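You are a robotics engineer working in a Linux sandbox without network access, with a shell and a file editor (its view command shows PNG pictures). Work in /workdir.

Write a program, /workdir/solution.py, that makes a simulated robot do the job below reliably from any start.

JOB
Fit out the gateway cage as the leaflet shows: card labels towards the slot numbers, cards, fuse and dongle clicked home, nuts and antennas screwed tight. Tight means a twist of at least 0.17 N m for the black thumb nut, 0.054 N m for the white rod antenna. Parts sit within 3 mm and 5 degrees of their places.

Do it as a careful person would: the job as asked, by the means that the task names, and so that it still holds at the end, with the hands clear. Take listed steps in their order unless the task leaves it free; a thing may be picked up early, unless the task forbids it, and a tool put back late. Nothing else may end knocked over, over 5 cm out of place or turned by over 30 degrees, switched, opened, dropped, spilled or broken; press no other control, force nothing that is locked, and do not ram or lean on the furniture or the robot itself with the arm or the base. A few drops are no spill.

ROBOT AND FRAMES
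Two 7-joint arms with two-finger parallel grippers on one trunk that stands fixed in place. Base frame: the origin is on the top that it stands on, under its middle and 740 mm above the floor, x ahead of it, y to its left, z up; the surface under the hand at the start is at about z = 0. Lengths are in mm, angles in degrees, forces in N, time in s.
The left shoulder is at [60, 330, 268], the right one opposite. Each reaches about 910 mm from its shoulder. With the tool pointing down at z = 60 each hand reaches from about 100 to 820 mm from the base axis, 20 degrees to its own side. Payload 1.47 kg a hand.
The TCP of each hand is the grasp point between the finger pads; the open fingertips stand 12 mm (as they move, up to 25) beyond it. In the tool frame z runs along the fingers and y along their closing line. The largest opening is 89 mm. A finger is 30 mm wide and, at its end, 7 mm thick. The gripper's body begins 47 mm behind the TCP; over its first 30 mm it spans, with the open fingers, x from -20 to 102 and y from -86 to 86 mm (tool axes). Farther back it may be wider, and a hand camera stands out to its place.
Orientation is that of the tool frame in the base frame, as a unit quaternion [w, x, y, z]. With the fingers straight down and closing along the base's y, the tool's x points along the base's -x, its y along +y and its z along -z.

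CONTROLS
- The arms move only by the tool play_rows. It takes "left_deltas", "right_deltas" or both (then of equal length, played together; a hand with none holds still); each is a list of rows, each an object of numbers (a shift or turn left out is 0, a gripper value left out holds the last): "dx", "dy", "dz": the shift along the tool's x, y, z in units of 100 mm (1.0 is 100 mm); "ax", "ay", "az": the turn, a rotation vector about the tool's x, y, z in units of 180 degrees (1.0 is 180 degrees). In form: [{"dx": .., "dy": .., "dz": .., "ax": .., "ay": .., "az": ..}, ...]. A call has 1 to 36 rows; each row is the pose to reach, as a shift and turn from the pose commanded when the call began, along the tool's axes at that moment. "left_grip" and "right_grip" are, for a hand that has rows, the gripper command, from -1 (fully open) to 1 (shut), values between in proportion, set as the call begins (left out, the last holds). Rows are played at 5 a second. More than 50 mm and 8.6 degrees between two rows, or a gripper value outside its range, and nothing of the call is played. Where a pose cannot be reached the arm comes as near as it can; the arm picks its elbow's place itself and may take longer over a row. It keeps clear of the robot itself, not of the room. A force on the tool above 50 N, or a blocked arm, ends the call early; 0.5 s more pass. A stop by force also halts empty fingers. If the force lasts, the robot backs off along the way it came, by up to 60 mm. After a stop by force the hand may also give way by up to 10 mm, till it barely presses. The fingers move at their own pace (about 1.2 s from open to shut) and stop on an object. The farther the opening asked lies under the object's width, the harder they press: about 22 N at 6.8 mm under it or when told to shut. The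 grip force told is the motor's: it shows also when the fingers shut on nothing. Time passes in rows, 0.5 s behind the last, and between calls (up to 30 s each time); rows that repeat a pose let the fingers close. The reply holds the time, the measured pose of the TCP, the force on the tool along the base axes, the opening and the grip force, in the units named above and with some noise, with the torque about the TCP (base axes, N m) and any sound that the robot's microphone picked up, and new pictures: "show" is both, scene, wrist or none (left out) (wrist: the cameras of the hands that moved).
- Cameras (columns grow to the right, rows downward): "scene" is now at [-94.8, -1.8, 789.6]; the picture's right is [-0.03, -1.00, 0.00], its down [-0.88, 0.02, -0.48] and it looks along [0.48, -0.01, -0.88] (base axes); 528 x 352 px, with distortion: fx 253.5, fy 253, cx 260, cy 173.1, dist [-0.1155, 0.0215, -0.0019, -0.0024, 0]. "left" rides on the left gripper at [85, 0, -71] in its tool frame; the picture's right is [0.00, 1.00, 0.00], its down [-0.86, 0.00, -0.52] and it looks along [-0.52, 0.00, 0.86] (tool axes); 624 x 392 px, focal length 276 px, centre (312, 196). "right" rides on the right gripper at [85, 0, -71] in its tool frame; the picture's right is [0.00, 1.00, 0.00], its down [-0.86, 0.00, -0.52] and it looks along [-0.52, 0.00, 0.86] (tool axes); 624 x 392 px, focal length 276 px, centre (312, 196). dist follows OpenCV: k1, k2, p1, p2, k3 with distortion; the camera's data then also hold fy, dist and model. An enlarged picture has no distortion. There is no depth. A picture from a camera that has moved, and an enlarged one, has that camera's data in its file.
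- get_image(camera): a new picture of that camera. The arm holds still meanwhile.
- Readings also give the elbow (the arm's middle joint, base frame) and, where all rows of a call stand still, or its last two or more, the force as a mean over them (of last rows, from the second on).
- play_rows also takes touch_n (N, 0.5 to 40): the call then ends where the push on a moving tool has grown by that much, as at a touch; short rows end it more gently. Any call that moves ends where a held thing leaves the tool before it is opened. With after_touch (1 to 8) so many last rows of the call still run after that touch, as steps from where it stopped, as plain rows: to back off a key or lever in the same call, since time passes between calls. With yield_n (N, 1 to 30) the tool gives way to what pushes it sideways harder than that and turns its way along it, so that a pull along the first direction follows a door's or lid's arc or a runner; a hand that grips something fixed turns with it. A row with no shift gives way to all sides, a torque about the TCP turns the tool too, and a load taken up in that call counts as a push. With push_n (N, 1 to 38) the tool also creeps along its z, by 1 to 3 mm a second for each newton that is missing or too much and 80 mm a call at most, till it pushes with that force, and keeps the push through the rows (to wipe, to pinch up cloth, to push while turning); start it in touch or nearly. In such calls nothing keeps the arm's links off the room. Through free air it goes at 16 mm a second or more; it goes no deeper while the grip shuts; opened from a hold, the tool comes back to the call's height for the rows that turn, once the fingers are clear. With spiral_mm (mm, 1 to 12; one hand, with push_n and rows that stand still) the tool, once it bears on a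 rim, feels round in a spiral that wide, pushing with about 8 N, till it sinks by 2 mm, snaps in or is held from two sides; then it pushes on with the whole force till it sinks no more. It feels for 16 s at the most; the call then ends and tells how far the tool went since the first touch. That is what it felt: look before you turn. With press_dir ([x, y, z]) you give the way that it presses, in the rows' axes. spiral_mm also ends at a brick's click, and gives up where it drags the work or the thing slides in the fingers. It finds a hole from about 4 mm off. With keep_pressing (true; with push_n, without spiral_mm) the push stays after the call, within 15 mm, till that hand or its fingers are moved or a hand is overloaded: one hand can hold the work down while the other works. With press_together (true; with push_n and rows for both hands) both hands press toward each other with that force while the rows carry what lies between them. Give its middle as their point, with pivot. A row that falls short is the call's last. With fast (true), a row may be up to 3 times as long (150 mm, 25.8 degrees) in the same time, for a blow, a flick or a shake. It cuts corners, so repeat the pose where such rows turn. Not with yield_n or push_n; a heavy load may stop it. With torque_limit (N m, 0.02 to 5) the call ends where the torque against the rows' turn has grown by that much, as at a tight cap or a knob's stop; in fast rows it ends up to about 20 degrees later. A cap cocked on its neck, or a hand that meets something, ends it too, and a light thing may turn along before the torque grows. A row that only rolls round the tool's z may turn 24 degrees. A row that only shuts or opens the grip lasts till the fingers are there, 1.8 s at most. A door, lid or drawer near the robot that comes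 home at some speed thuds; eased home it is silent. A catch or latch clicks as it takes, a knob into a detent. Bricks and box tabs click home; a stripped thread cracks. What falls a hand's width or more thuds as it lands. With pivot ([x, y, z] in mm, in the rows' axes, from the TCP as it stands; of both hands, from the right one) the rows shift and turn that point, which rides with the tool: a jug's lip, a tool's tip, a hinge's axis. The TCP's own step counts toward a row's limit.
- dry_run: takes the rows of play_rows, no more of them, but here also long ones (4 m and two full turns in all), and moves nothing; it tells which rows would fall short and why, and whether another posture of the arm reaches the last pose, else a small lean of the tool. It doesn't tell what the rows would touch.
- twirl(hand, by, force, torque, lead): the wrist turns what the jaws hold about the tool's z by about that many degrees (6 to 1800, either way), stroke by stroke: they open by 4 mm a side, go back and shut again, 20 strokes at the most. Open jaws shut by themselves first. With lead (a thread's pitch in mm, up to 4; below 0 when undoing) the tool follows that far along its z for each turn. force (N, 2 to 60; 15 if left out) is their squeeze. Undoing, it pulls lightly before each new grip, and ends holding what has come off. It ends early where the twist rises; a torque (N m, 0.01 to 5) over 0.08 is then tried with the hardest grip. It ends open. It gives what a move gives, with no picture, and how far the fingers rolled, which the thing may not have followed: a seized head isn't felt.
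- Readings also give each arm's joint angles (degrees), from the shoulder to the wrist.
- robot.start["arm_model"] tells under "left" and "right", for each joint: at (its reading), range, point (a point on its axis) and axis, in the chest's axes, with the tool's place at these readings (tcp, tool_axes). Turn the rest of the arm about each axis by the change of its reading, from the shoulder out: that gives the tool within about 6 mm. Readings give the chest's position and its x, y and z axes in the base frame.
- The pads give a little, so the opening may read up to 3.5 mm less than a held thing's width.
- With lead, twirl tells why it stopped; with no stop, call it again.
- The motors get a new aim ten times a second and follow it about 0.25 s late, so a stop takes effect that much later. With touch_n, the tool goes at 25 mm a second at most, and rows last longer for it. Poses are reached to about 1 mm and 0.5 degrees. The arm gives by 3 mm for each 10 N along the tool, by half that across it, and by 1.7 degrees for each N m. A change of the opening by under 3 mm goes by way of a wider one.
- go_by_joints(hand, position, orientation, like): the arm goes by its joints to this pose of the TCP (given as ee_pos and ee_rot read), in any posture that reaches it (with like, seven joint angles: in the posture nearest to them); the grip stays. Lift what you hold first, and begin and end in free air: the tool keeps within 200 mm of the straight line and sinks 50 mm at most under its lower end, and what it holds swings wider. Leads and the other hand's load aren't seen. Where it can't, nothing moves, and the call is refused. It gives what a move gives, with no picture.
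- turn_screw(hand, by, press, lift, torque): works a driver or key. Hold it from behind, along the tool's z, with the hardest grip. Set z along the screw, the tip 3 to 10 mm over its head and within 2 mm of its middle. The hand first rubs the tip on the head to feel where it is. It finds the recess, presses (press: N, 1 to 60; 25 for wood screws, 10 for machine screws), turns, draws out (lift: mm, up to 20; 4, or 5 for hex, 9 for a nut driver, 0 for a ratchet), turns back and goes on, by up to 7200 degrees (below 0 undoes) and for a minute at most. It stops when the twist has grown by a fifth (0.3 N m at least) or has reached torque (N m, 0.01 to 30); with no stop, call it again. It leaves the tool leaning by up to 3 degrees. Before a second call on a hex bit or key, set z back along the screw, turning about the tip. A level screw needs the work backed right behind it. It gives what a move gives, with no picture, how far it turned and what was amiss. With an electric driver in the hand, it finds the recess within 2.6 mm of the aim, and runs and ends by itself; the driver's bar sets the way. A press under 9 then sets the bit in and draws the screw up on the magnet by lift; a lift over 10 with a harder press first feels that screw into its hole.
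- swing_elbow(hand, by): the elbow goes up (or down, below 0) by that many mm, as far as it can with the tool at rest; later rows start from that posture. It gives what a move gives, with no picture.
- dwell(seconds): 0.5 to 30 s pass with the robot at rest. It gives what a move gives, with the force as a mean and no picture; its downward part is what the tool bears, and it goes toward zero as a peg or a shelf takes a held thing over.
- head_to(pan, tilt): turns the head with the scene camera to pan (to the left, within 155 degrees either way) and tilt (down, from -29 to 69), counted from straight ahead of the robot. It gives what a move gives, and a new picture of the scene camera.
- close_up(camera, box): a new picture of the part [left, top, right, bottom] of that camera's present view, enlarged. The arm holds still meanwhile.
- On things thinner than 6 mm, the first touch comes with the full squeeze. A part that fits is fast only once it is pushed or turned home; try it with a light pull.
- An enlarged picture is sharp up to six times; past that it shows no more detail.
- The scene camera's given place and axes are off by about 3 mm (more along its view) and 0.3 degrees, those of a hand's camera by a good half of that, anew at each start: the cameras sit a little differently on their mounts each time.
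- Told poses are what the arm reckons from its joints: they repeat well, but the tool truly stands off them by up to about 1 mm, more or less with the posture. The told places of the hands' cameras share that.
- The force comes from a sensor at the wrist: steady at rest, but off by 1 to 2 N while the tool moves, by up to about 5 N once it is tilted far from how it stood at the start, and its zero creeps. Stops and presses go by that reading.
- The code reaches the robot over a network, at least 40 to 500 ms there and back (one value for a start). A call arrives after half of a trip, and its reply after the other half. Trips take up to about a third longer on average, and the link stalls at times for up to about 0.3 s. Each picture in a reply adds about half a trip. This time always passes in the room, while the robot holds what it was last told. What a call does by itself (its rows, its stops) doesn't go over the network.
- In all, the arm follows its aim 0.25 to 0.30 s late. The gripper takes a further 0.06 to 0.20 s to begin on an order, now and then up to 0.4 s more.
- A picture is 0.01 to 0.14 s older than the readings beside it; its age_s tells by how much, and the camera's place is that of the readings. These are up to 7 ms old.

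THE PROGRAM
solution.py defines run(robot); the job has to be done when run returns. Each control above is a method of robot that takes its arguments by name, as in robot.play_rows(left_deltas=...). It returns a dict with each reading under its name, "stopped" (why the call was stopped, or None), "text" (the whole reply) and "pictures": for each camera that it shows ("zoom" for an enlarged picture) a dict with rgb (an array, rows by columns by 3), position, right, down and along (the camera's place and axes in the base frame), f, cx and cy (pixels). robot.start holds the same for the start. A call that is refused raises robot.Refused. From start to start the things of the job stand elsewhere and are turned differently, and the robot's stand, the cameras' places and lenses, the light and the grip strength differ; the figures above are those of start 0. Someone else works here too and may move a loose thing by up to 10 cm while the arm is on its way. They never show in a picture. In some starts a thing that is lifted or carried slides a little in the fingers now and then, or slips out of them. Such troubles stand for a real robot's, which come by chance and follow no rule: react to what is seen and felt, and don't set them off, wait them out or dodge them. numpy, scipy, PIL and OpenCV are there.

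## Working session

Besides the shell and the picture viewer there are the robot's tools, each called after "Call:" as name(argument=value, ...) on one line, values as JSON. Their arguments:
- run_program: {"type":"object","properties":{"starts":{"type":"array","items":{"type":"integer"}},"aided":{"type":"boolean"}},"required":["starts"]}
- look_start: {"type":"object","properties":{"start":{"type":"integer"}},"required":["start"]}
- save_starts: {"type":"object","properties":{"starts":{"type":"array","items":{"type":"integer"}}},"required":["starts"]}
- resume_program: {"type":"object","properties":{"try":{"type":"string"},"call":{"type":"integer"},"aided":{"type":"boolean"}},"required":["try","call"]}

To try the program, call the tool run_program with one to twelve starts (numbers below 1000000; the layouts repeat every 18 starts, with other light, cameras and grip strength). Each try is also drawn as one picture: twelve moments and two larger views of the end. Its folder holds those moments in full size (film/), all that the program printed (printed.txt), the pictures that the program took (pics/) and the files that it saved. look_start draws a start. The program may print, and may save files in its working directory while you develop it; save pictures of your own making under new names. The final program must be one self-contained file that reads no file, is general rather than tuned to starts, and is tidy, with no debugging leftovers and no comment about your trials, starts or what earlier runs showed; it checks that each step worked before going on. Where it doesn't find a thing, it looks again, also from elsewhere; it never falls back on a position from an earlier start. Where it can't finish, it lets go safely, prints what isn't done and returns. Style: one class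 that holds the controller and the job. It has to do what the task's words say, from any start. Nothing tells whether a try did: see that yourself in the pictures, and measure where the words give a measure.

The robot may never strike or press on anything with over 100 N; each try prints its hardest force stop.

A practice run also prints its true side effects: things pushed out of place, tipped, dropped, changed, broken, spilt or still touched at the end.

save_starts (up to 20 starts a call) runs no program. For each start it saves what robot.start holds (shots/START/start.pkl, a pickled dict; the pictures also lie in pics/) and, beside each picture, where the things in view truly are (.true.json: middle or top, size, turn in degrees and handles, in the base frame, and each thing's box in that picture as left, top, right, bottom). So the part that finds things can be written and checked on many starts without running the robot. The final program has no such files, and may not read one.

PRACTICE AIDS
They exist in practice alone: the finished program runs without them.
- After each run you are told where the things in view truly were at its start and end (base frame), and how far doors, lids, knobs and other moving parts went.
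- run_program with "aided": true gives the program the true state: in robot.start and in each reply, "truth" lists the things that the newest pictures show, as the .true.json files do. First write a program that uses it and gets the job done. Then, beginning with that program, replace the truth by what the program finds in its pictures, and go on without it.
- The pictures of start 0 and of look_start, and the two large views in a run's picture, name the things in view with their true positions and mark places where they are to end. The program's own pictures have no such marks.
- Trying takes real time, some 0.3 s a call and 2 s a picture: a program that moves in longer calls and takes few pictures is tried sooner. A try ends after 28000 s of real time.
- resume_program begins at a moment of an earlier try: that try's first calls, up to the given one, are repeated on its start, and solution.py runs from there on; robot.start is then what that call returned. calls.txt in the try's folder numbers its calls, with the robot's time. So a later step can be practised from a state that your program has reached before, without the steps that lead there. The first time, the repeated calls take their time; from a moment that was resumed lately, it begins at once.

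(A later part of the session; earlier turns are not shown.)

```bash
cd /workdir && cat src/00_head* src/05_shapes* src/06_things*
```

```text
"""Fits out the gateway cage: fan, filter, seven cards, lock bar, nuts, fuse, dongle, antennas.

Every thing has a model of boxes and cylinders. The models are fitted to the edges in the hand
cameras' pictures, and the same models keep hands and arms clear of the room and of each other.
Poses are 4 x 4 matrices in the base frame (mm); angles are in degrees.
"""
import functools
import itertools
from types import SimpleNamespace as Record

import cv2
import numpy as np
from scipy.sparse.csgraph import dijkstra
from scipy.spatial import cKDTree
from scipy.spatial.transform import Rotation

X, Y, Z = 0, 1, 2
HANDS = ("left", "right")
OTHER = {"left": "right", "right": "left"}


# ---------------------------------------------------------------- geometry

def shift(x=0.0, y=0.0, z=0.0):
    x, y, z = np.broadcast_arrays(x, y, z)
    pose = np.tile(np.eye(4), x.shape + (1, 1))
    pose[..., :3, 3] = np.stack([x, y, z], -1)
    return pose


def turn(axis, degrees):
    angle = np.radians(degrees)
    i, j = (axis + 1) % 3, (axis + 2) % 3
    pose = np.tile(np.eye(4), np.shape(angle) + (1, 1))
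    pose[..., i, i] = pose[..., j, j] = np.cos(angle)
    pose[..., j, i] = np.sin(angle)
    pose[..., i, j] = -np.sin(angle)
    return pose


def twist(step):
    """The pose of a shift and a rotation vector (radians)."""
    step = np.asarray(step, float)
    pose = shift(*np.moveaxis(step[..., :3], -1, 0))
    pose[..., :3, :3] = Rotation.from_rotvec(step[..., 3:]).as_matrix()
    return pose


def untwist(pose):
    return np.concatenate([pose[..., :3, 3], Rotation.from_matrix(pose[..., :3, :3]).as_rotvec()], -1)


def inv(pose):
    return np.linalg.inv(pose)


def norm(vectors):
    return np.linalg.norm(vectors, axis=-1)


def unit(vectors):
    return vectors / np.maximum(norm(vectors), 1e-9)[..., None]


def dot(a, b):
    return np.einsum("...i,...i->...", a, b)


def rotated(pose, vectors):
    return vectors @ np.swapaxes(pose[..., :3, :3], -1, -2)


def placed(pose, points):
    return rotated(pose, points) + pose[..., None, :3, 3]


def apart(a, b):
    """Distance and angle between two poses."""
    step = untwist(inv(a) @ b)
    return norm(step[..., :3]), np.degrees(norm(step[..., 3:]))


def boxes(*spans):
    """Boxes from (x0, x1, y0, y1, z0, z1); each is 3 x 5: three axes, centre, half size."""
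    spans = np.array(spans, float).reshape(-1, 3, 2)
    out = np.zeros((len(spans), 3, 5))
    out[..., :3] = np.eye(3)
    out[..., 3] = spans.mean(-1)
    out[..., 4] = abs(spans[..., 1] - spans[..., 0]) / 2
    return out


def moved(pose, solid):
    out = pose[..., None, :3, :3] @ solid
    out[..., 3] += pose[..., None, :3, 3]
    out[..., 4] = solid[..., 4]
    return out


def joined(solids):
    return np.concatenate(list(solids) or [boxes()], -3)


def gap(many, fixed, reach=30.0):
    """Clearance, capped at reach, between each set of boxes in many and the fixed boxes."""
    fixed = np.broadcast_to(fixed, (len(many),) + fixed.shape[-3:])
    wide_a, wide_b = (dot(abs(s[..., :3]), s[..., None, :, 4]) for s in (many, fixed))
    near = True
    for axis in (X, Y, Z):
        offset = abs(many[:, :, None, axis, 3] - fixed[:, None, :, axis, 3])
        near = near & (offset < wide_a[:, :, None, axis] + wide_b[:, None, :, axis] + reach)
    which, i, j = np.nonzero(near)
    a, b = many[which, i], fixed[which, j]
    relative = np.swapaxes(a[..., :3], 1, 2) @ np.concatenate([b[..., :3], b[..., 3:4] - a[..., 3:4]], -1)
    r, t, half_a, half_b = relative[..., :3], relative[..., 3], a[..., 4], b[..., 4]
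    size, nxt, prv = abs(r), [1, 2, 0], [2, 0, 1]
    faces_a = abs(t) - half_a - dot(size, half_b[:, None])
    faces_b = abs((t[:, None] @ r)[:, 0]) - half_b - (half_a[:, None] @ size)[:, 0]
    edges = (abs(t[:, prv, None] * r[:, nxt] - t[:, nxt, None] * r[:, prv])
             - half_a[:, nxt, None] * size[:, prv] - half_a[:, prv, None] * size[:, nxt]
             - half_b[:, None, nxt] * size[..., prv] - half_b[:, None, prv] * size[..., nxt])
    edges = np.where(size < 0.999, edges / np.sqrt(np.maximum(1 - r * r, 1e-6)), -np.inf)
    out = np.full(len(many), float(reach))
    np.minimum.at(out, which, np.concatenate([faces_a, faces_b, edges.reshape(-1, 9)], 1).max(1))
    return out


def hidden(eye, points, solid):
    """Whether a box lies between the eye and each of the points."""
    if not len(solid):
        return np.zeros(points.shape[:-1], bool)
    axes = np.swapaxes(solid[..., :3], 1, 2)
    start = dot(axes, (eye - solid[..., 3])[:, None]).T.astype(np.float32)
    half = solid[..., 4].T.astype(np.float32)
    rays = (points - eye).astype(np.float32)
    enter, leave = 0.0, 1.0
    for axis in (X, Y, Z):
        pace = 1 / (rays @ axes[:, axis].T.astype(np.float32) + np.float32(1e-12))
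        middle, spread = -start[axis] * pace, half[axis] * abs(pace)
        enter, leave = np.maximum(enter, middle - spread), np.minimum(leave, middle + spread)
    return (enter < leave).any(-1)


# ---------------------------------------------------------------- the robot's own shape

JOINT_AXES = (Z, Y, Z, Y, Z, Y, Z)
JOINT_OFFSETS = np.array([[0, 0, 0], [0, 0, 0], [0, 0, 293], [52.5, 0, 0],
                          [-77.5, 0, 342.5], [0, 0, 0], [-76, 0, 97]])
FLANGE_TO_TCP = shift(z=149.8) @ turn(Z, 180)
RIGHT_LINKS = (boxes((-50, 50, -52, 118, -60, 50)),
               boxes((-48, 48, -46, 118, 0, 155), (-48, 48, -46, 46, 155, 225)),
               boxes((-48, 100, -48, 70, -75, 48)),
               boxes((-100, 45, -102, 48, -45, 60), (-120, -20, -102, 48, 60, 155), (-122, -33, -45, 45, 155, 230)),
               boxes((-42, 42, -86, 46, -120, 42)),
               boxes((-116, 40, -45, 55, -45, 45), (-116, -36, -40, 40, 45, 97)))
LINKS = {"right": RIGHT_LINKS,
         "left": [moved(shift(y=-2 * link[:, Y, 3]), link[:, None])[:, 0] for link in RIGHT_LINKS]}
COLUMN = boxes((-50, 50, -50, 50, -268, -60), (-62, 62, -62, 62, -268, -255), (-125, -50, -35, 35, -268, -200))
MAST = boxes((-130, 30, -40, 40, 0, 900), (-52, 52, -52, 52, 0, 90), (-40, 72, -36, 36, 90, 200))
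PARKED = {"left": np.array([8.0, -32, 0, 72, 0, 115, 0]), "right": np.array([-25.0, -32, 0, 72, 0, 115, 0])}
HAND_CAMERA = shift(85, 0, -71) @ turn(Y, -31.15) @ turn(Z, 90)
WIDE_OPEN, EMPTY = 89.0, 0.8
CLUTTER = boxes((-100, 900, -1200, 1200, 0, 105))
CRUISE = 125.0


def fingertip(opening):
    """How far the fingertips stand beyond the TCP; the fingers swing on 55 mm links."""
    return np.sqrt(55.0 ** 2 - (opening / 2 - 9) ** 2) - 30.5


def finger_boxes(opening):
    y, tip = opening / 2, fingertip(opening)
    one = boxes((-15.5, 15.5, y, y + 7, tip - 42, tip), (-9, 9, y + 7, y + 14, tip - 42, tip - 9),
                (-16, 16, y + 2, y + 20, tip - 66, tip - 39), (-10, 10, y + 18, y + 34, -80, tip - 45),
                (-10, 10, y + 30, min(53 + 0.43 * opening, 87), -80, tip - 52 - 0.1 * opening))
    return joined([one, moved(turn(Z, 180), one)])


def hand_boxes(opening):
    return joined([finger_boxes(opening),
                   boxes((-27, 27, -53, 53, -80, -47), (-38, 38, -52, 52, -150, -80),
                         (-62, -35, -22, 22, -122, -79), (70, 112, -15, 15, -101, -63),
                         (35, 90, -8, 8, -130, -85))])


# ---------------------------------------------------------------- models of the things

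# Ranges of hue, saturation and brightness.
PALETTE = {"red": (-14, 13, 0.33, 1, 25, 300), "orange": (15, 34, 0.4, 1, 45, 300), "brown": (14, 34, 0.22, 1, 30, 215),
           "yellow": (39, 62, 0.45, 1, 50, 300), "gold": (35, 72, 0.27, 1, 50, 300),
           "olive": (28, 64, 0.11, 0.75, 20, 185), "green": (100, 158, 0.18, 1, 15, 300),
           "blue": (205.5, 228, 0.38, 1, 30, 300), "purple": (248, 290, 0.22, 1, 25, 300),
           "black": (-30, 330, 0, 1, 0, 55), "white": (-30, 330, 0, 0.14, 168, 400),
           "metal": (-30, 330, 0, 0.14, 145, 400), "grey": (-30, 330, 0, 0.14, 40, 175)}
COLOURS = list(PALETTE)
BLACK, WHITE, METAL, GREY = (COLOURS.index(name) for name in ("black", "white", "metal", "grey"))


def block(colour, x, y, z, rounded=0.0, solid=True):
    """A box; a single number stands for a span as far to both sides."""
    spans = np.array([(-s, s) if np.isscalar(s) else sorted(s) for s in (x, y, z)], float)
    return Record(colour=colour, spans=spans, rounded=rounded, solid=solid, rod=False)


def rod(colour, radius, z, x=0.0, y=0.0, solid=True):
    """A cylinder along z."""
    spans = np.array([(x - radius, x + radius), (y - radius, y + radius), z], float)
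    return Record(colour=colour, spans=spans, rounded=0.0, solid=solid, rod=True)


def spread(half, step):
    count = int(2 * half / step + 0.41)
    return half * (2 * np.arange(count) + 1 - count) / max(count, 1)


def piece_edges(piece, step):
    """Points along a piece's edges: place, direction, both face normals, radius of rounding."""
    centre, half, axes = piece.spans.mean(1), np.diff(piece.spans)[:, 0] / 2, np.eye(3)
    if piece.rod:
        for angle in spread(np.pi, min(step / round(half[X] + 0.21), 0.8)):
            radial = np.array([np.cos(angle), np.sin(angle), 0])
            for end in (axes[Z], -axes[Z])[:1 + (half[Z] > 1.2)]:
                yield centre + half[X] * radial + half[Z] * end, np.cross(end, radial), end, radial, 0.0
        for along, sign in itertools.product(spread(half[Z], step), (-1, 1)):
            yield centre + along * axes[Z], sign * axes[Z], np.zeros(3), np.zeros(3), half[X]
        return
    half = half - piece.rounded
    for k, first, second in itertools.product((X, Y, Z), (-1, 1), (-1, 1)):
        a, b = first * axes[(k + 1) % 3], second * axes[(k + 2) % 3]
        for along in spread(half[k], step):
            yield centre + (a + b) * half + along * axes[k], np.cross(a, b), a, b, piece.rounded


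def piece_faces(piece, step):
    """Points on a piece's faces with their normals."""
    centre, half, axes = piece.spans.mean(1), np.diff(piece.spans)[:, 0] / 2, np.eye(3)
    for k, sign in itertools.product((X, Y, Z), (-1, 1)):
        i, j = (k + 1) % 3, (k + 2) % 3
        for a, b in itertools.product(*[spread(h, min(step, max(2 * h, 3))) for h in half[[i, j]]]):
            point, normal = sign * half[k] * axes[k] + a * axes[i] + b * axes[j], sign * axes[k]
            if piece.rod and k != Z:
                normal = unit(point * [1, 1, 0])
                point = half[X] * normal + point * axes[Z]
            if not (piece.rod and k == Z and np.hypot(a, b) > 0.9 * half[X]):
                yield centre + point, normal


def model(step, *pieces):
    """Edge points, face points and boxes of a thing; pieces with no colour are only in the way."""
    seen = [piece for piece in pieces if piece.colour]
    edges = [(*edge, COLOURS.index(piece.colour)) for piece in seen for edge in piece_edges(piece, step)]
    faces = [(*face, COLOURS.index(piece.colour)) for piece in seen for face in piece_faces(piece, 2 * step)]
    bodies = [piece for piece in pieces if piece.solid]
    solid = boxes(*[piece.spans for piece in bodies])
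    opaque = solid.copy()
    for box, piece in zip(opaque, bodies):
        box[:, 4] = box[:, 4] * ([0.7, 0.7, 1] if piece.rod else 1) - 0.3 - 0.35 * piece.rounded
    low, high = (solid[..., 3] - solid[..., 4]).min(0), (solid[..., 3] + solid[..., 4]).max(0)
    return Record(edges=Record(**dict(zip(("point", "along", "face_a", "face_b", "radius", "colour"),
                                          map(np.array, zip(*edges))))),
                  faces=Record(**dict(zip(("point", "normal", "colour"), map(np.array, zip(*faces))))),
                  solid=solid, opaque=opaque, centre=(low + high) / 2, radius=norm(high - low) / 2)


def combined(shape, part, pose):
    """A model with another one fixed to it."""
    def merged(mine, theirs):
        return Record(**{key: np.concatenate([getattr(mine, key), values if values.ndim == 1 else
                                              placed(pose, values) if key == "point" else rotated(pose, values)])
                         for key, values in vars(theirs).items()})

    return Record(edges=merged(shape.edges, part.edges), faces=merged(shape.faces, part.faces),
                  solid=joined([shape.solid, moved(pose, part.solid)]),
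                  opaque=joined([shape.opaque, moved(pose, part.opaque)]), centre=shape.centre, radius=shape.radius)


SLOTS = -51.0 + 24 * np.arange(7)
CAGE_TOP = 78.0
STUDS = ((-114.5, -47.0), (114.5, -47.0))
SOCKET_Y = 40.0
SIDES = (-1, 1)
GUIDES = [(-111.5, -104), (-64.2, -54.1), (96.1, 111.5)] + [(x + 3.1, x + 20.9) for x in SLOTS[:-1]]
CAGE = model(4, *[block("metal", (s * 111.5, s * 118.3), 61.5, (2.9, CAGE_TOP)) for s in SIDES],
             *[block("metal", 111.5, (s * 50.6, s * 58.2), (2.9, CAGE_TOP)) for s in SIDES],
             *[rod("metal", 2.4, (CAGE_TOP, 101.6), *stud) for stud in STUDS],
             block("metal", 111.5, 61.1, (1.5, 2.9)), block("green", (-64.9, 106.9), 44.6, (9, 10.4)),
             *[block("red", span, (s * 46.3, s * 50.6), (77.9, CAGE_TOP), solid=False)
               for s in SIDES for span in GUIDES],
             *[block("white", (x + s * 1.55, x + s * 4.25), 38.8, (16.5, 16.6), solid=False)
               for s in SIDES for x in SLOTS])


def card(colour, board, *fittings):
    """A card; its origin is the middle of the underside of its plate, its label is towards -y."""
    return model(2, block(colour, 11.5, 55.9, (0, 2.4)), block(colour, 6.2, 15, (0, 20), rounded=2),
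                 block(board, 0.8, 50, (-68.1, 0)), block("gold", (0.85, 0.9), 35.7, (-67.7, -62), solid=False),
                 *fittings)


AERIAL_SOCKET = (rod("gold", 4.8, (2.4, 5.5), y=SOCKET_Y), rod("gold", 2.8, (4, 10.8), y=SOCKET_Y),
                 rod("gold", 1.9, (11, 12.5), y=SOCKET_Y))
SHAPES = {
    "cage": CAGE,
    "tray": model(6, *[block("grey", (s * 117.5, s * 120), 125, (0, 9)) for s in SIDES],
                  *[block("grey", 120, (s * 122.5, s * 125), (0, 9)) for s in SIDES],
                  block("grey", 117.5, 122.5, (0, 4)),
                  *[block("grey", 93.3, wall, (4, 34)) for wall in ((-2, 5.7), (98.7, 106.5))]),
    "fan": model(2, block("metal", 11.5, 56, (0, 2.4)), block("metal", 6.1, 15, (0, 19.8), rounded=2),
                 block("black", 10.6, 49.9, (-68, 0))),
    "filter": model(2, block("white", 4.6, 15, (-4, 20), rounded=1.5), block("white", 4.6, 50, (-68, -0.5))),
    "red card": card("red", "green", rod("black", 6.9, (2.4, 12.3), y=SOCKET_Y)),
    "green card": card("green", "green", *[rod("white", 1.65, (2.4, 3), x, y, solid=False)
                                           for x in (-4, 4) for y in (28, 36, 44)]),
    "yellow card": card("yellow", "olive", *AERIAL_SOCKET),
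    "black card": card("black", "blue", block("white", 4.6, (SOCKET_Y - 8.3, SOCKET_Y + 8.3), (2.4, 11.5))),
    "blue card": card("blue", "blue", block("white", 8, (32, 46), (2.4, 3.4))),
    "orange card": card("orange", "olive", *AERIAL_SOCKET),
    "lock bar": model(2, block("metal", 121.7, 7.2, (0, 8.6)),
                      *[rod("metal", 2.7, (8.5, 8.6), x, solid=False) for x, _ in STUDS]),
    "nut": model(1.5, rod("black", 11.9, (1, 17)), rod("black", 3.3, (16.9, 17), solid=False), rod(None, 6, (0, 2))),
    "fuse": model(1.5, rod("brown", 7, (11.1, 32.8)), rod("brown", 6, (33, 34)), rod("metal", 3, (0.4, 11))),
    "dongle": model(1.5, block("purple", 4.5, 9, (9.2, 44), rounded=1.5), block("metal", 2.3, 6, (0, 9.2))),
    "antenna": model(1.5, rod("white", 6.3, (10, 61.8)), rod("white", 5, (62, 64)), rod("gold", 6.3, (0.6, 10))),
}
LEAFLET = model(8, block("white", (0, 308), 210, (-3, 0)), block(None, (60, 308), 210, (-40, -3)))
LEAFLET_SLOPE = 54.0
ROUND = ("nut", "fuse", "antenna")
LEVEL = ("cage", "tray")
UNLATCHED = ("fan", "filter", "lock bar")
TIGHT = {"nut": 0.17, "antenna": 0.054}
# How high over its seat a part first meets it; cards, fan and filter have the depth of the cage.
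ENTRY = {"lock bar": 21.2, "nut": 12.4, "fuse": 10.0, "dongle": 9.1, "antenna": 7.0}
CAGE_DEPTH = 68.1
```

```bash
cd /workdir && cat src/07_views* src/08_search*
```

```text
# ---------------------------------------------------------------- pictures

EDGE_TURN = 10.0    # weight of an edge's direction against its place in a look-up
SHEET = 2000.0      # spacing that keeps views and colours apart in a look-up
UNHIDDEN = 15       # the bit of a pixel that the robot doesn't cover
MAT = np.array([86.0, 110.0, 122.0])


def white_balance(pictures):
    """Gains that bring the table's mat to its usual colour."""
    pixels = np.vstack([picture["rgb"][::6, ::6].reshape(-1, 3) for picture in pictures]) + 1.0
    blueness = pixels[:, 2] / pixels[:, 0]
    gains = MAT / np.median(pixels[blueness > np.percentile(blueness, 60)], 0)
    return np.clip(gains / gains[1], 0.88, 1.12) * np.clip(gains[1], 0.8, 1.25)


def colour_bits(image):
    """For each pixel, one bit for each colour of the palette that it may be."""
    hue, saturation, value = cv2.split(cv2.cvtColor(image, cv2.COLOR_RGB2HSV))
    hue = (hue + 30) % 360 - 30
    bits = np.zeros(hue.shape, np.uint16)
    for bit, (name, (h0, h1, s0, s1, v0, v1)) in enumerate(PALETTE.items()):
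        match = (hue >= h0) & (hue <= h1) & (saturation >= s0) & (saturation <= s1) & (value >= v0) & (value <= v1)
        if name == "black":
            match |= (saturation < 0.16) & (value < 92)
        bits |= match.astype(np.uint16) << bit
    return bits


def edge_bits(inside, outside):
    """The colours that an edge may bound: metal mirrors any, black shines grey and white is shaded."""
    value = inside.max(1)
    dull = np.ptp(inside, axis=1) < 0.16 * value
    return (colour_bits(np.vstack([inside, np.zeros((1, 3), np.float32)])[None])[0, :-1] | 1 << METAL | 1 << GREY
            | (dull & (value < np.minimum(outside.max(1), 130))) << BLACK
            | (dull & (value > 70) | (inside.min(1) > outside.min(1) + 25)) << WHITE)


def camera_pose(picture):
    pose = shift(*picture["position"])
    axes = np.column_stack([picture["right"], picture["down"], picture["along"]])
    pose[:3, :3] = Rotation.from_matrix(axes).as_matrix()
    return pose


def pixels_at(image, uv):
    """Interpolated pixel values at a list of picture points."""
    count = len(uv)
    grid = np.resize(uv.astype(np.float32), (count // 1024 + 1, 1024, 2))
    values = cv2.remap(image, grid, None, cv2.INTER_LINEAR, borderMode=cv2.BORDER_REPLICATE)
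    return values.reshape((-1,) + image.shape[2:])[:count]


def make_view(picture, pose, gains, blockers):
    """A picture with its colour classes and its edge points, each listed once for either side."""
    image = cv2.GaussianBlur(picture["rgb"].astype(np.float32), (0, 0), 0.9)
    gx, gy = (cv2.Scharr(image, cv2.CV_32F, *order, scale=1 / 32) for order in ((1, 0), (0, 1)))
    xx, yy, xy = dot(gx, gx), dot(gy, gy), dot(gx, gy)
    strength = np.sqrt((xx + yy + np.hypot(xx - yy, 2 * xy)) / 6)
    rows, columns = np.nonzero(strength[2:-2, 2:-2] > 1.2 + 3.5 * np.percentile(strength[::4, ::4], 25))
    at = (rows + 2, columns + 2)
    angle = np.arctan2(2 * xy[at], xx[at] - yy[at]) / 2
    uv, normal = np.column_stack(at[::-1]), np.column_stack([np.cos(angle), np.sin(angle)])
    here, before, after = strength[at], pixels_at(strength, uv - normal), pixels_at(strength, uv + normal)
    crest = (here > before) & (here >= after)
    offset = (after - before)[crest] / (2 * (2 * here - before - after)[crest])
    uv, normal = uv[crest] + offset[:, None] * normal[crest], normal[crest]
    uv, normal = np.vstack([uv, uv]), np.vstack([normal, -normal])
    image *= gains
    inside, outside = pixels_at(image, uv - 2 * normal), pixels_at(image, uv + 2 * normal)
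    view = Record(pose=pose, eye=pose[:3, 3], f=picture["f"], centre=np.array([picture["cx"], picture["cy"]]) - 0.5,
                  size=np.array(image.shape[1::-1]), blockers=blockers,
                  edges=np.column_stack([uv, EDGE_TURN * normal]), edge_colours=edge_bits(inside, outside))
    grid = (np.stack(np.meshgrid(*[np.arange(3.5, n, 8) for n in view.size]), -1) - view.centre) / view.f
    rays = rotated(pose, unit(np.dstack([grid, np.ones(grid.shape[:2])])))
    free, view.steep = (cv2.resize(mask.astype(np.uint8), view.size, interpolation=cv2.INTER_NEAREST) for mask in
                        (~hidden(view.eye, view.eye + 700 * rays, blockers), rays[..., Z] < -0.62))
    view.colours = (colour_bits(image) | 1 << UNHIDDEN) * free
    return view


def project(view, points):
    """Picture points, depths, and whether they fall inside the picture."""
    local = (points - view.eye) @ view.pose[:3, :3]
    depth = np.maximum(local[..., Z], 1.0)
    uv = view.centre + view.f * local[..., :2] / depth[..., None]
    return uv, depth, ((uv > 3) & (uv < view.size - 4)).all(-1) & (depth > 20)


def in_the_way(eye, centre, radius, solid):
    """Those boxes that may hide part of a ball from the eye."""
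    grown = solid[..., 4] + radius
    start, end = (dot(np.swapaxes(solid[..., :3], 1, 2), (point - solid[..., 3])[:, None]) for point in (eye, centre))
    pace = 1 / (end - start + 1e-12)
    enter, leave = (-start * pace - grown * abs(pace)).max(1), (-start * pace + grown * abs(pace)).min(1)
    return solid[np.maximum(enter, 0) < np.minimum(leave, 1)]


def outline(shape, pose, eye, others):
    """Edge points of a model that an eye sees, with their outward normals, in the model's frame."""
    edges, back = shape.edges, inv(pose)
    local_eye = placed(back, eye[None])[0]
    sight = unit(local_eye - edges.point)
    front_a, front_b = dot(sight, edges.face_a) > 0, dot(sight, edges.face_b) > 0
    outward = unit(np.cross(edges.along, sight))
    outward[dot(outward, edges.face_a + edges.face_b) < 0] *= -1
    shown = np.where(edges.radius > 0, (front_a != front_b) | ~edges.face_a.any(1), front_a | front_b)
    index = np.flatnonzero(shown & (abs(dot(sight, edges.along)) < 0.97))
    points = edges.point[index] + edges.radius[index, None] * outward[index]
    others = in_the_way(eye, placed(pose, shape.centre[None])[0], shape.radius, others)
    free = ~hidden(local_eye, points, joined([shape.opaque, moved(back, others)]))
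    return index[free], points[free], outward[index[free]]


def evidence(shape, views, around=None, reach=0.0):
    """The edge points of the views that have a model's colours, ready for look-up."""
    rows = [np.full((1, 4), -1e6)]
    for number, view in enumerate(views):
        near = True
        if around is not None:
            uv, depth, _ = project(view, around)
            near = norm(view.edges[:, :2] - uv) < 1.6 * view.f * reach / depth
        for colour in np.unique(shape.edges.colour):
            chosen = near & (view.edge_colours >> colour & 1 > 0)
            rows.append(view.edges[chosen] + [SHEET * number, SHEET * colour, 0, 0])
    return Record(views=views, tree=cKDTree(np.vstack(rows), balanced_tree=False, compact_nodes=False))


def sightings(shape, pose, views, others, most):
    """The model's edge points that show in the views, as flat arrays."""
    rows, middle = [], placed(pose, shape.centre[None])[0]
    for number, view in enumerate(views):
        uv, depth, _ = project(view, middle)
        if (abs(uv - view.size / 2) < view.size / 2 + view.f * shape.radius / depth).all():
            index, points, outward = outline(shape, pose, view.eye, joined([others, view.blockers]))
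            inside = project(view, placed(pose, points))[2]
            rows.append((np.full(inside.sum(), number), index[inside], points[inside], outward[inside]))
    if sum(len(row[0]) for row in rows) < 12:
        return None
    number, index, points, outward = map(np.concatenate, zip(*rows))
    keep = np.random.default_rng(0).permutation(len(number))[:most]
    number, index = number[keep], index[keep]
    return Record(view=number, index=index, point=points[keep], outward=outward[keep], total=len(points),
                  sheet=SHEET * np.column_stack([number, shape.edges.colour[index]]),
                  camera=np.array([view.pose for view in views])[number],
                  f=np.array([view.f for view in views])[number],
                  centre=np.array([view.centre for view in views])[number])


def misfit(seen, pose, tree, reach):
    """How far out the nearest like edge lies from each sighted point (mm), and mm per pixel."""
    local = ((placed(pose, seen.point) - seen.camera[:, :3, 3])[:, None] @ seen.camera[:, :3, :3])[:, 0]
    normal = (rotated(pose, seen.outward)[:, None] @ seen.camera[:, :3, :2])[:, 0]
    depth = np.maximum(local[:, Z], 1.0)
    uv = seen.sheet + seen.centre + seen.f[:, None] * local[:, :2] / depth[:, None]
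    pixel, normal = depth * norm(normal) / seen.f, unit(normal)
    distance, nearest = tree.query(np.column_stack([uv, EDGE_TURN * normal]),
                                   distance_upper_bound=6 + reach / np.median(pixel))
    found = tree.data[np.minimum(nearest, tree.n - 1)]
    across = dot(found[:, :2] - uv, normal)
    beside = norm(found[:, :2] - uv - across[:, None] * normal)
    alike = (np.isfinite(distance) & (dot(found[:, 2:], normal) > 0.87 * EDGE_TURN)
             & (beside < 2 + 0.6 * reach / pixel))
    return np.where(alike, across * pixel, 1e3), pixel


def fit(shape, pose, proof, others, slack, scales=(4, 2, 1, 0.4), most=700, frame=np.eye(4)):
    """Moves a model onto the edges in the views, from coarse to fine scales (mm).

    slack is how far it may move along and about the axes of a frame within it (mm, degrees).
    """
    prior, axes = pose, frame[:3, :3].T
    strain = np.block([[axes, np.cross(frame[:3, 3], axes)], [np.zeros((3, 3)), np.degrees(axes)]]) / np.c_[list(slack)]
    stiffness = strain.T @ strain
    seen, seen_at = None, None
    for scale in scales:
        if seen is None or np.hypot(*apart(seen_at, pose)) > 3:
            seen, seen_at = sightings(shape, pose, proof.views, others, most), pose
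        if seen is None:
            return Record(pose=pose, score=0.0, total=0, doubt=np.array(slack, float))
        slopes = np.column_stack([seen.outward, np.cross(seen.point, seen.outward)])
        for _ in range(6):
            error, pixel = misfit(seen, pose, proof.tree, 2.5 * scale)
            width = np.maximum(scale, 0.7 * pixel)
            weight = np.exp(-0.5 * (error / (1.3 * width)) ** 2) / width ** 2 * min(1, 100 / len(error))
            curvature = slopes.T @ (weight[:, None] * slopes) + stiffness
            pull = slopes.T @ (weight * error) - stiffness @ untwist(inv(prior) @ pose)
            damping = np.diag(np.repeat([1, shape.radius ** 2], 3)) * 0.05 / scale ** 2
            step = np.linalg.solve(curvature + damping, pull)
            pose = pose @ twist(step)
            if norm(step[:3]) + shape.radius * norm(step[3:]) < 0.1 * scale:
                break
    error, pixel = misfit(seen, pose, proof.tree, 1.0)
    match = np.exp(-0.5 * (error / np.maximum(max(scales[-1], 0.5), 0.7 * pixel)) ** 2)
    doubt = np.sqrt(np.diag(np.linalg.inv(curvature))) * np.repeat([1, 180 / np.pi], 3)
    return Record(pose=pose, score=match.mean(), total=seen.total, doubt=doubt, seen=seen, match=match, error=error)



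def mount_error(shape, pose, proof, others, slack):
    """How a camera truly sits against its told place, from its views of one thing all round."""
    stiffness = np.diag(1 / (np.array([*slack, 2, 2, 2, 0.3, 0.3, 0.3]) * np.tile(np.repeat([1, np.pi / 180], 3), 2)) ** 2)
    seen = sightings(shape, pose, proof.views, others, 4000)
    told, total = seen.camera, np.zeros(12)
    point, outward = (dot((inv(told) @ pose)[:, :3], np.column_stack([rows, np.full(len(rows), one)])[:, None])
                      for rows, one in ((seen.point, 1), (seen.outward, 0)))
    slopes = np.column_stack([seen.outward, np.cross(seen.point, seen.outward), -outward, -np.cross(point, outward)])
    for scale in np.repeat([2, 1, 0.5, 0.3], 5):
        seen.camera = told @ twist(total[6:])
        error, pixel = misfit(seen, pose @ twist(total[:6]), proof.tree, 2.5 * scale)
        width = np.maximum(scale, 0.5 * pixel)
        weight = 0.2 * np.exp(-0.5 * (error / (1.3 * width)) ** 2) / width ** 2
        total += np.linalg.solve(slopes.T @ (weight[:, None] * slopes) + stiffness,
                                 slopes.T @ (weight * error) - stiffness @ total)
    return twist(total[6:]), pose @ twist(total[:6])


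# ---------------------------------------------------------------- finding things

CELL = 4.0
HEADINGS = 8
PLAINEST_FIRST = ("red card", "yellow card", "orange card", "green card", "fan", "blue card", "black card",
                  "lock bar", "filter", "dongle", "fuse", "antenna", "nut")
LEANING = [(15, 0), (30, 0), (45, 0)] + list(itertools.product((60, 71, 81, 91, 101, 112), range(-30, 31, 10)))


def rests(kind):
    """The tilts and rolls in which a thing rests on a flat surface, and those in which it may be propped."""
    if kind in LEVEL:
        return [(0, 0)], []
    if kind == "lock bar":
        return [(0, 0)], [(4, 0), (8, 0), (14, 0), (20, 0), (28, 0), (0, 90)]
    if kind == "nut":
        return [(0, 0)], [(20, 0), (90, 0)]
    if kind in ("fuse", "antenna", "dongle"):
        return [(0, 0), (90, 0)], [(12, 0), (75, 0), (105, 0), (0, 90)]
    return [(0, 0), (81 if "card" in kind else 90, 0)], LEANING


def look_volume(views, low, high):
    """For each cell over the table, the share of the views that show there each colour, and edges of each heading."""
    origin = np.array([low[X], low[Y], -CELL])
    nx, ny = ((np.array(high) - low) / CELL).astype(int)
    counts = np.zeros((32, ny, nx, 16 + HEADINGS), np.uint8)
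    for view in views:
        lens = np.array([[view.f, 0, view.centre[0]], [0, view.f, view.centre[1]], [0, 0, 1]])
        bits, edges = view.colours * view.steep, view.edges[:len(view.edges) // 2]
        edges = edges[bits[edges[:, 1].astype(int), edges[:, 0].astype(int)] > 0]
        rays = rotated(view.pose, np.column_stack([(edges[:, :2] - view.centre) / view.f, np.ones(len(edges))]))
        across = unit(np.cross(rays, edges[:, 3:1:-1] * [1, -1] @ view.pose[:3, :2].T)[:, :2])
        heading = np.floor(np.arctan2(across[:, Y], across[:, X]) * HEADINGS / np.pi).astype(int)
        channels = 16 + np.array([[heading], [heading + 1]]) % HEADINGS
        for level, layer in enumerate(counts):
            plane = (lens @ (inv(view.pose) @ shift(*origin) @ shift(z=CELL * level))[:3])[:, [X, Y, 3]] * [CELL, CELL, 1]
            warped = cv2.warpPerspective(bits, plane, (nx, ny), flags=cv2.INTER_NEAREST | cv2.WARP_INVERSE_MAP)
            layer[..., :16] += np.unpackbits(warped.view(np.uint8), bitorder="little").reshape(ny, nx, 16)
            places = (view.eye - origin + rays * (origin[Z] + CELL * level - view.eye[Z]) / rays[:, Z:])[:, :2]
            cells = np.clip(np.round([(places + side * across) / CELL for side in SIDES]), 0, [nx - 1, ny - 1]).astype(int)
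            layer[cells[..., Y], cells[..., X], channels] += 1
    for layer in counts:
        layer[:] = np.minimum(layer / np.maximum(layer[..., UNHIDDEN, None], np.float32(2)), 1) * 255
        layer[[0, -1]] = layer[:, [0, -1]] = 0
    return Record(share=np.ascontiguousarray(np.moveaxis(counts, -1, 0)), origin=origin)


def stencil(thing, lean):
    """What a leaning model shows from above: colours within, none of them around it, and level edges."""
    shape = thing.shape
    eye, faces, pick = np.array([0, 0, 500.0]), shape.faces, np.random.default_rng(0).permutation
    points = placed(lean, faces.point)
    up = (rotated(lean, faces.normal)[:, Z] > 0.3) & ~hidden(eye, points, moved(lean, shape.opaque))
    index, rim, outward = outline(shape, lean, eye, boxes())
    rim, outward, along = placed(lean, rim), rotated(lean, outward), rotated(lean, shape.edges.along[index])
    clear = ~hidden(eye, 2 * (rim + 7 * outward) - eye, moved(lean, shape.solid))
    inner, outer, lines = (pick(np.flatnonzero(mask))[:most] for mask, most in
                           ((up, 90), (clear, 40), (abs(along[:, Z]) < 0.6, 80)))
    weights = np.bincount(faces.colour[inner])[faces.colour[inner]] ** -0.6
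    colour = COLOURS.index("red") if thing.kind == "cage" else np.bincount(faces.colour[up]).argmax()
    like = points[up & (faces.colour == colour)]
    anchor = like[np.argmin(norm(like - like.mean(0)))]
    return Record(point=np.vstack([points[inner], (rim + 7 * outward)[outer], rim[lines]]) - anchor,
                  colour=np.concatenate([faces.colour[inner], shape.edges.colour[index[outer]]]),
                  heading=np.degrees(np.arctan2(along[lines, X], -along[lines, Y])), anchor=anchor, key=colour,
                  weight=np.concatenate([0.6 * weights / weights.sum(), np.full(len(outer), -0.5 / len(outer)),
                                         np.full(len(lines), 1 / len(lines))]) / 255)


def hunches(thing, leans, volume, heights, support, count):
    """The poses, well apart and not under other things, in which a leaning thing suits the volume best."""
    shape, flat = thing.shape, volume.share.ravel()
    strides, cells, found = np.array(volume.share.strides), {}, []
    for tilt, roll in leans:
        lean = turn(X, roll) @ turn(Y, tilt)
        marks = stencil(thing, lean)
        if marks.key not in cells:
            places = np.argwhere(volume.share[marks.key] > 60)[:, ::-1]
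            cells[marks.key] = places[volume.origin[Z] + CELL * places[:, Z] > heights[places[:, Y], places[:, X]]]
        places = cells[marks.key]
        lowest = volume.origin[Z] + CELL * places[:, Z] - marks.anchor[Z] + foot(shape, lean)
        places = places[(lowest > -4) & (lowest < support[places[:, Y], places[:, X]])]
        starts, order = places @ strides[:0:-1], np.random.default_rng(0).permutation(len(marks.point))
        for yaw in np.linspace(0, 360, int(0.8 * norm(marks.point[:, :2]).max()) * bool(len(places)), endpoint=False):
            channels = np.append(marks.colour, 16 + np.round((marks.heading + yaw) * HEADINGS / 180) % HEADINGS)
            offsets = np.column_stack([np.round(rotated(turn(Z, yaw), marks.point) / CELL), channels]).astype(int) @ strides[::-1]
            best, scores = np.arange(len(starts)), 0
            for batch, keep in zip(np.split(order, [10, 40]), (1500, 150, 150)):
                scores = scores + marks.weight[batch] @ flat.take(offsets[batch, None] + starts[best], mode="clip")
                kept = np.argpartition(-scores, min(keep, len(scores) - 1))[:keep]
                best, scores = best[kept], scores[kept]
            for _ in range(5):
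                k = scores.argmax()
                found.append((scores[k], places[best[k]], yaw, marks.anchor, lean))
                scores[abs(places[best] - places[best[k]]).max(1) < 4] = 0
    found.sort(key=lambda hunch: -hunch[0])
    corners, chosen = shape.centre + 0.7 * shape.radius * np.vstack([np.eye(3), -np.eye(3)]), []
    for score, place, yaw, anchor, lean in found[:400]:
        pose = shift(*volume.origin + CELL * place) @ turn(Z, yaw) @ shift(*-anchor) @ lean
        here = placed(pose, corners[2::3] if thing.kind in ROUND else corners)
        fresh = all(max(norm(here[:, None] - there).min(1).max(), norm(here[-1] - there[-1])) > 6 for _, there in chosen)
        nearby = sum(norm(here.mean(0) - there.mean(0)) < 0.6 * shape.radius for _, there in chosen)
        if score > 0.3 and fresh and nearby < count / 3 and len(chosen) < count:
            chosen.append((pose, here))
    return [pose for pose, _ in chosen]


def skyline(volume, solid):
    """How high the boxes stand over each column of a volume."""
    heights = np.full(volume.share.shape[2:], -9.0)
    signs = np.array(list(itertools.product(SIDES, repeat=3)))
    outlines = [box[:, 3] + (signs * box[:, 4]) @ box[:, :3].T for box in solid]
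    for points in sorted(outlines, key=lambda points: points[:, Z].max()):
        hull = cv2.convexHull(np.round((points - volume.origin)[:, :2] / CELL).astype(np.int32))
        cv2.fillConvexPoly(heights, hull, points[:, Z].max())
    return heights


def foot(shape, pose):
    return placed(pose, shape.edges.point)[:, Z].min()


def loose_slack(kind):
    return (8, 8, 1, 0.3, 0.3, 8) if kind in LEVEL else (8, 8, 8, 10, 10, 10)


def candidates(thing, volume, views, others):
    """Fitted poses that a thing may have, the likeliest first; one that was lifted may lie on other things."""
    kind, shape, results, heights = thing.kind, thing.shape, [], skyline(volume, others)
    support = (3 if kind in LEVEL else 16) + thing.lifted * cv2.dilate(heights.clip(0), np.ones((21, 21)))
    stable, propped = rests(kind)
    slack = loose_slack(kind)
    for leans, count in [([lean], 6) for lean in stable] + [(propped, 9)]:
        for pose in hunches(thing, leans, volume, heights, support, count):
            middle = placed(pose, shape.centre[None])[0]
            near = sorted((view for view in views if project(view, middle)[2]), key=lambda view: norm(view.eye - middle))[:7]
            result = fit(shape, pose, evidence(shape, near, middle, shape.radius + 10), others, slack, (3, 1.5, 0.7), 300)
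            tilt, lowest = np.degrees(np.arccos(np.clip(result.pose[Z, Z], -1, 1))), foot(shape, result.pose)
            likely = 0.3 if lowest < -4 else 1 if min(abs(tilt - rest) for rest, _ in stable) < 5 else 0.8
            results.append(Record(pose=result.pose, merit=likely * result.score * result.total / (result.total + 40)
                                  * np.sqrt(colour_match(shape, result.pose, near, others))))
    return sorted(results, key=lambda result: -result.merit)


def colour_match(shape, pose, views, others):
    """The share of a model's faces that have their colour in the views, small pieces counting more."""
    faces, hits, tries = shape.faces, np.zeros(len(COLOURS)), np.zeros(len(COLOURS))
    points, normals = placed(pose, faces.point), rotated(pose, faces.normal)
    middle = placed(pose, shape.centre[None])[0]
    lit = normals[:, Z] > np.where(np.isin(faces.colour, (WHITE, METAL)), 0.5, -0.1)
    for view in views:
        uv, _, inside = project(view, points)
        index = np.flatnonzero(inside & lit & (dot(normals, unit(view.eye - points)) > 0.35))
        solid = joined([moved(pose, shape.opaque), in_the_way(view.eye, middle, shape.radius, others)])
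        index = index[~hidden(view.eye, points[index], solid)]
        bits = view.colours[tuple(np.round(uv[index, ::-1]).astype(int).T)]
        np.add.at(hits, faces.colour[index], bits >> faces.colour[index] & 1)
        np.add.at(tries, faces.colour[index], bits >> UNHIDDEN)
    return (hits / np.sqrt(tries + 1)).sum() / max(np.sqrt(tries).sum(), 1)


def straightened(picture):
    """A picture of the head's camera without its lens's distortion."""
    lens, plain = (np.array([[picture["f"], 0, picture["cx"]], [0, fy, picture["cy"]], [0, 0, 1]])
                   for fy in (picture.get("fy", picture["f"]), picture["f"]))
    return {**picture, "rgb": cv2.undistort(picture["rgb"], lens, np.array(picture.get("dist", [0.0] * 5)), None, plain)}


def colours_at(picture, points):
    """A picture's colours where it shows the points, not a number for those outside it."""
    local = placed(inv(camera_pose(picture)), points.reshape(-1, 3))
    uv = [picture["cx"], picture["cy"]] + picture["f"] * local[:, :2] / np.maximum(local[:, Z:], 1)
    colours = pixels_at(cv2.blur(picture["rgb"], (3, 3)), uv) + 3.0
    colours[((uv < 0) | (uv > picture["rgb"].shape[1::-1])).any(1)] = np.nan
    return colours.reshape(points.shape)


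def table_corners(pictures):
    """The near right and the far left corner of the blue mat."""
    grid = np.stack(np.meshgrid(np.arange(-200, 1000, 4.0), np.arange(-1100, 1100, 4.0), [0.0]), -1)[:, :, 0]
    colours = np.array([colours_at(picture, grid) for picture in pictures])
    blueness = colours[..., 2] / colours[..., 0]
    usual = np.nanpercentile(blueness[:, norm(grid - [300, 0, 0]) < 350], 80)
    mat = cv2.morphologyEx((blueness > 0.87 * usual).any(0).astype(np.uint8), cv2.MORPH_OPEN, np.ones((7, 7)))
    _, patches, sizes, _ = cv2.connectedComponentsWithStats(cv2.dilate(mat, np.ones((25, 25))))
    points = grid[(patches == 1 + sizes[1:, cv2.CC_STAT_AREA].argmax()) & (mat > 0)]
    return np.percentile(points[:, :2], [0.1, 99.9], axis=0)


def leaflet_pose(pictures, low, high):
    """Where the leaflet leans at the back of the table, by the bright rim of its lower half."""
    rim = np.array([(0, y, -1, 0) for y in np.linspace(-200, 200, 21)]
                   + [(x, 210 * side, 0, side) for x in np.linspace(10, 150, 10) for side in SIDES])
    pairs = np.pad([rim[:, :2] + away * rim[:, 2:] for away in (-6, 8)], ((0, 0), (0, 0), (0, 1)))
    x, y, yaw = np.meshgrid(high[X] - np.arange(150, 280, 5), np.arange(low[Y] + 200, high[Y] - 200, 6), np.arange(-8, 9, 2))
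    poses = (shift(x, y) @ turn(Z, yaw) @ turn(Y, -LEAFLET_SLOPE)).reshape(-1, 1, 4, 4)
    contrast = 0
    for picture in pictures:
        red = colours_at(picture, placed(poses, pairs))[..., 0]
        contrast = contrast + np.nansum(np.clip(red[:, 0] - red[:, 1], -20, 60), 1)
    return poses[contrast.argmax(), 0]
```

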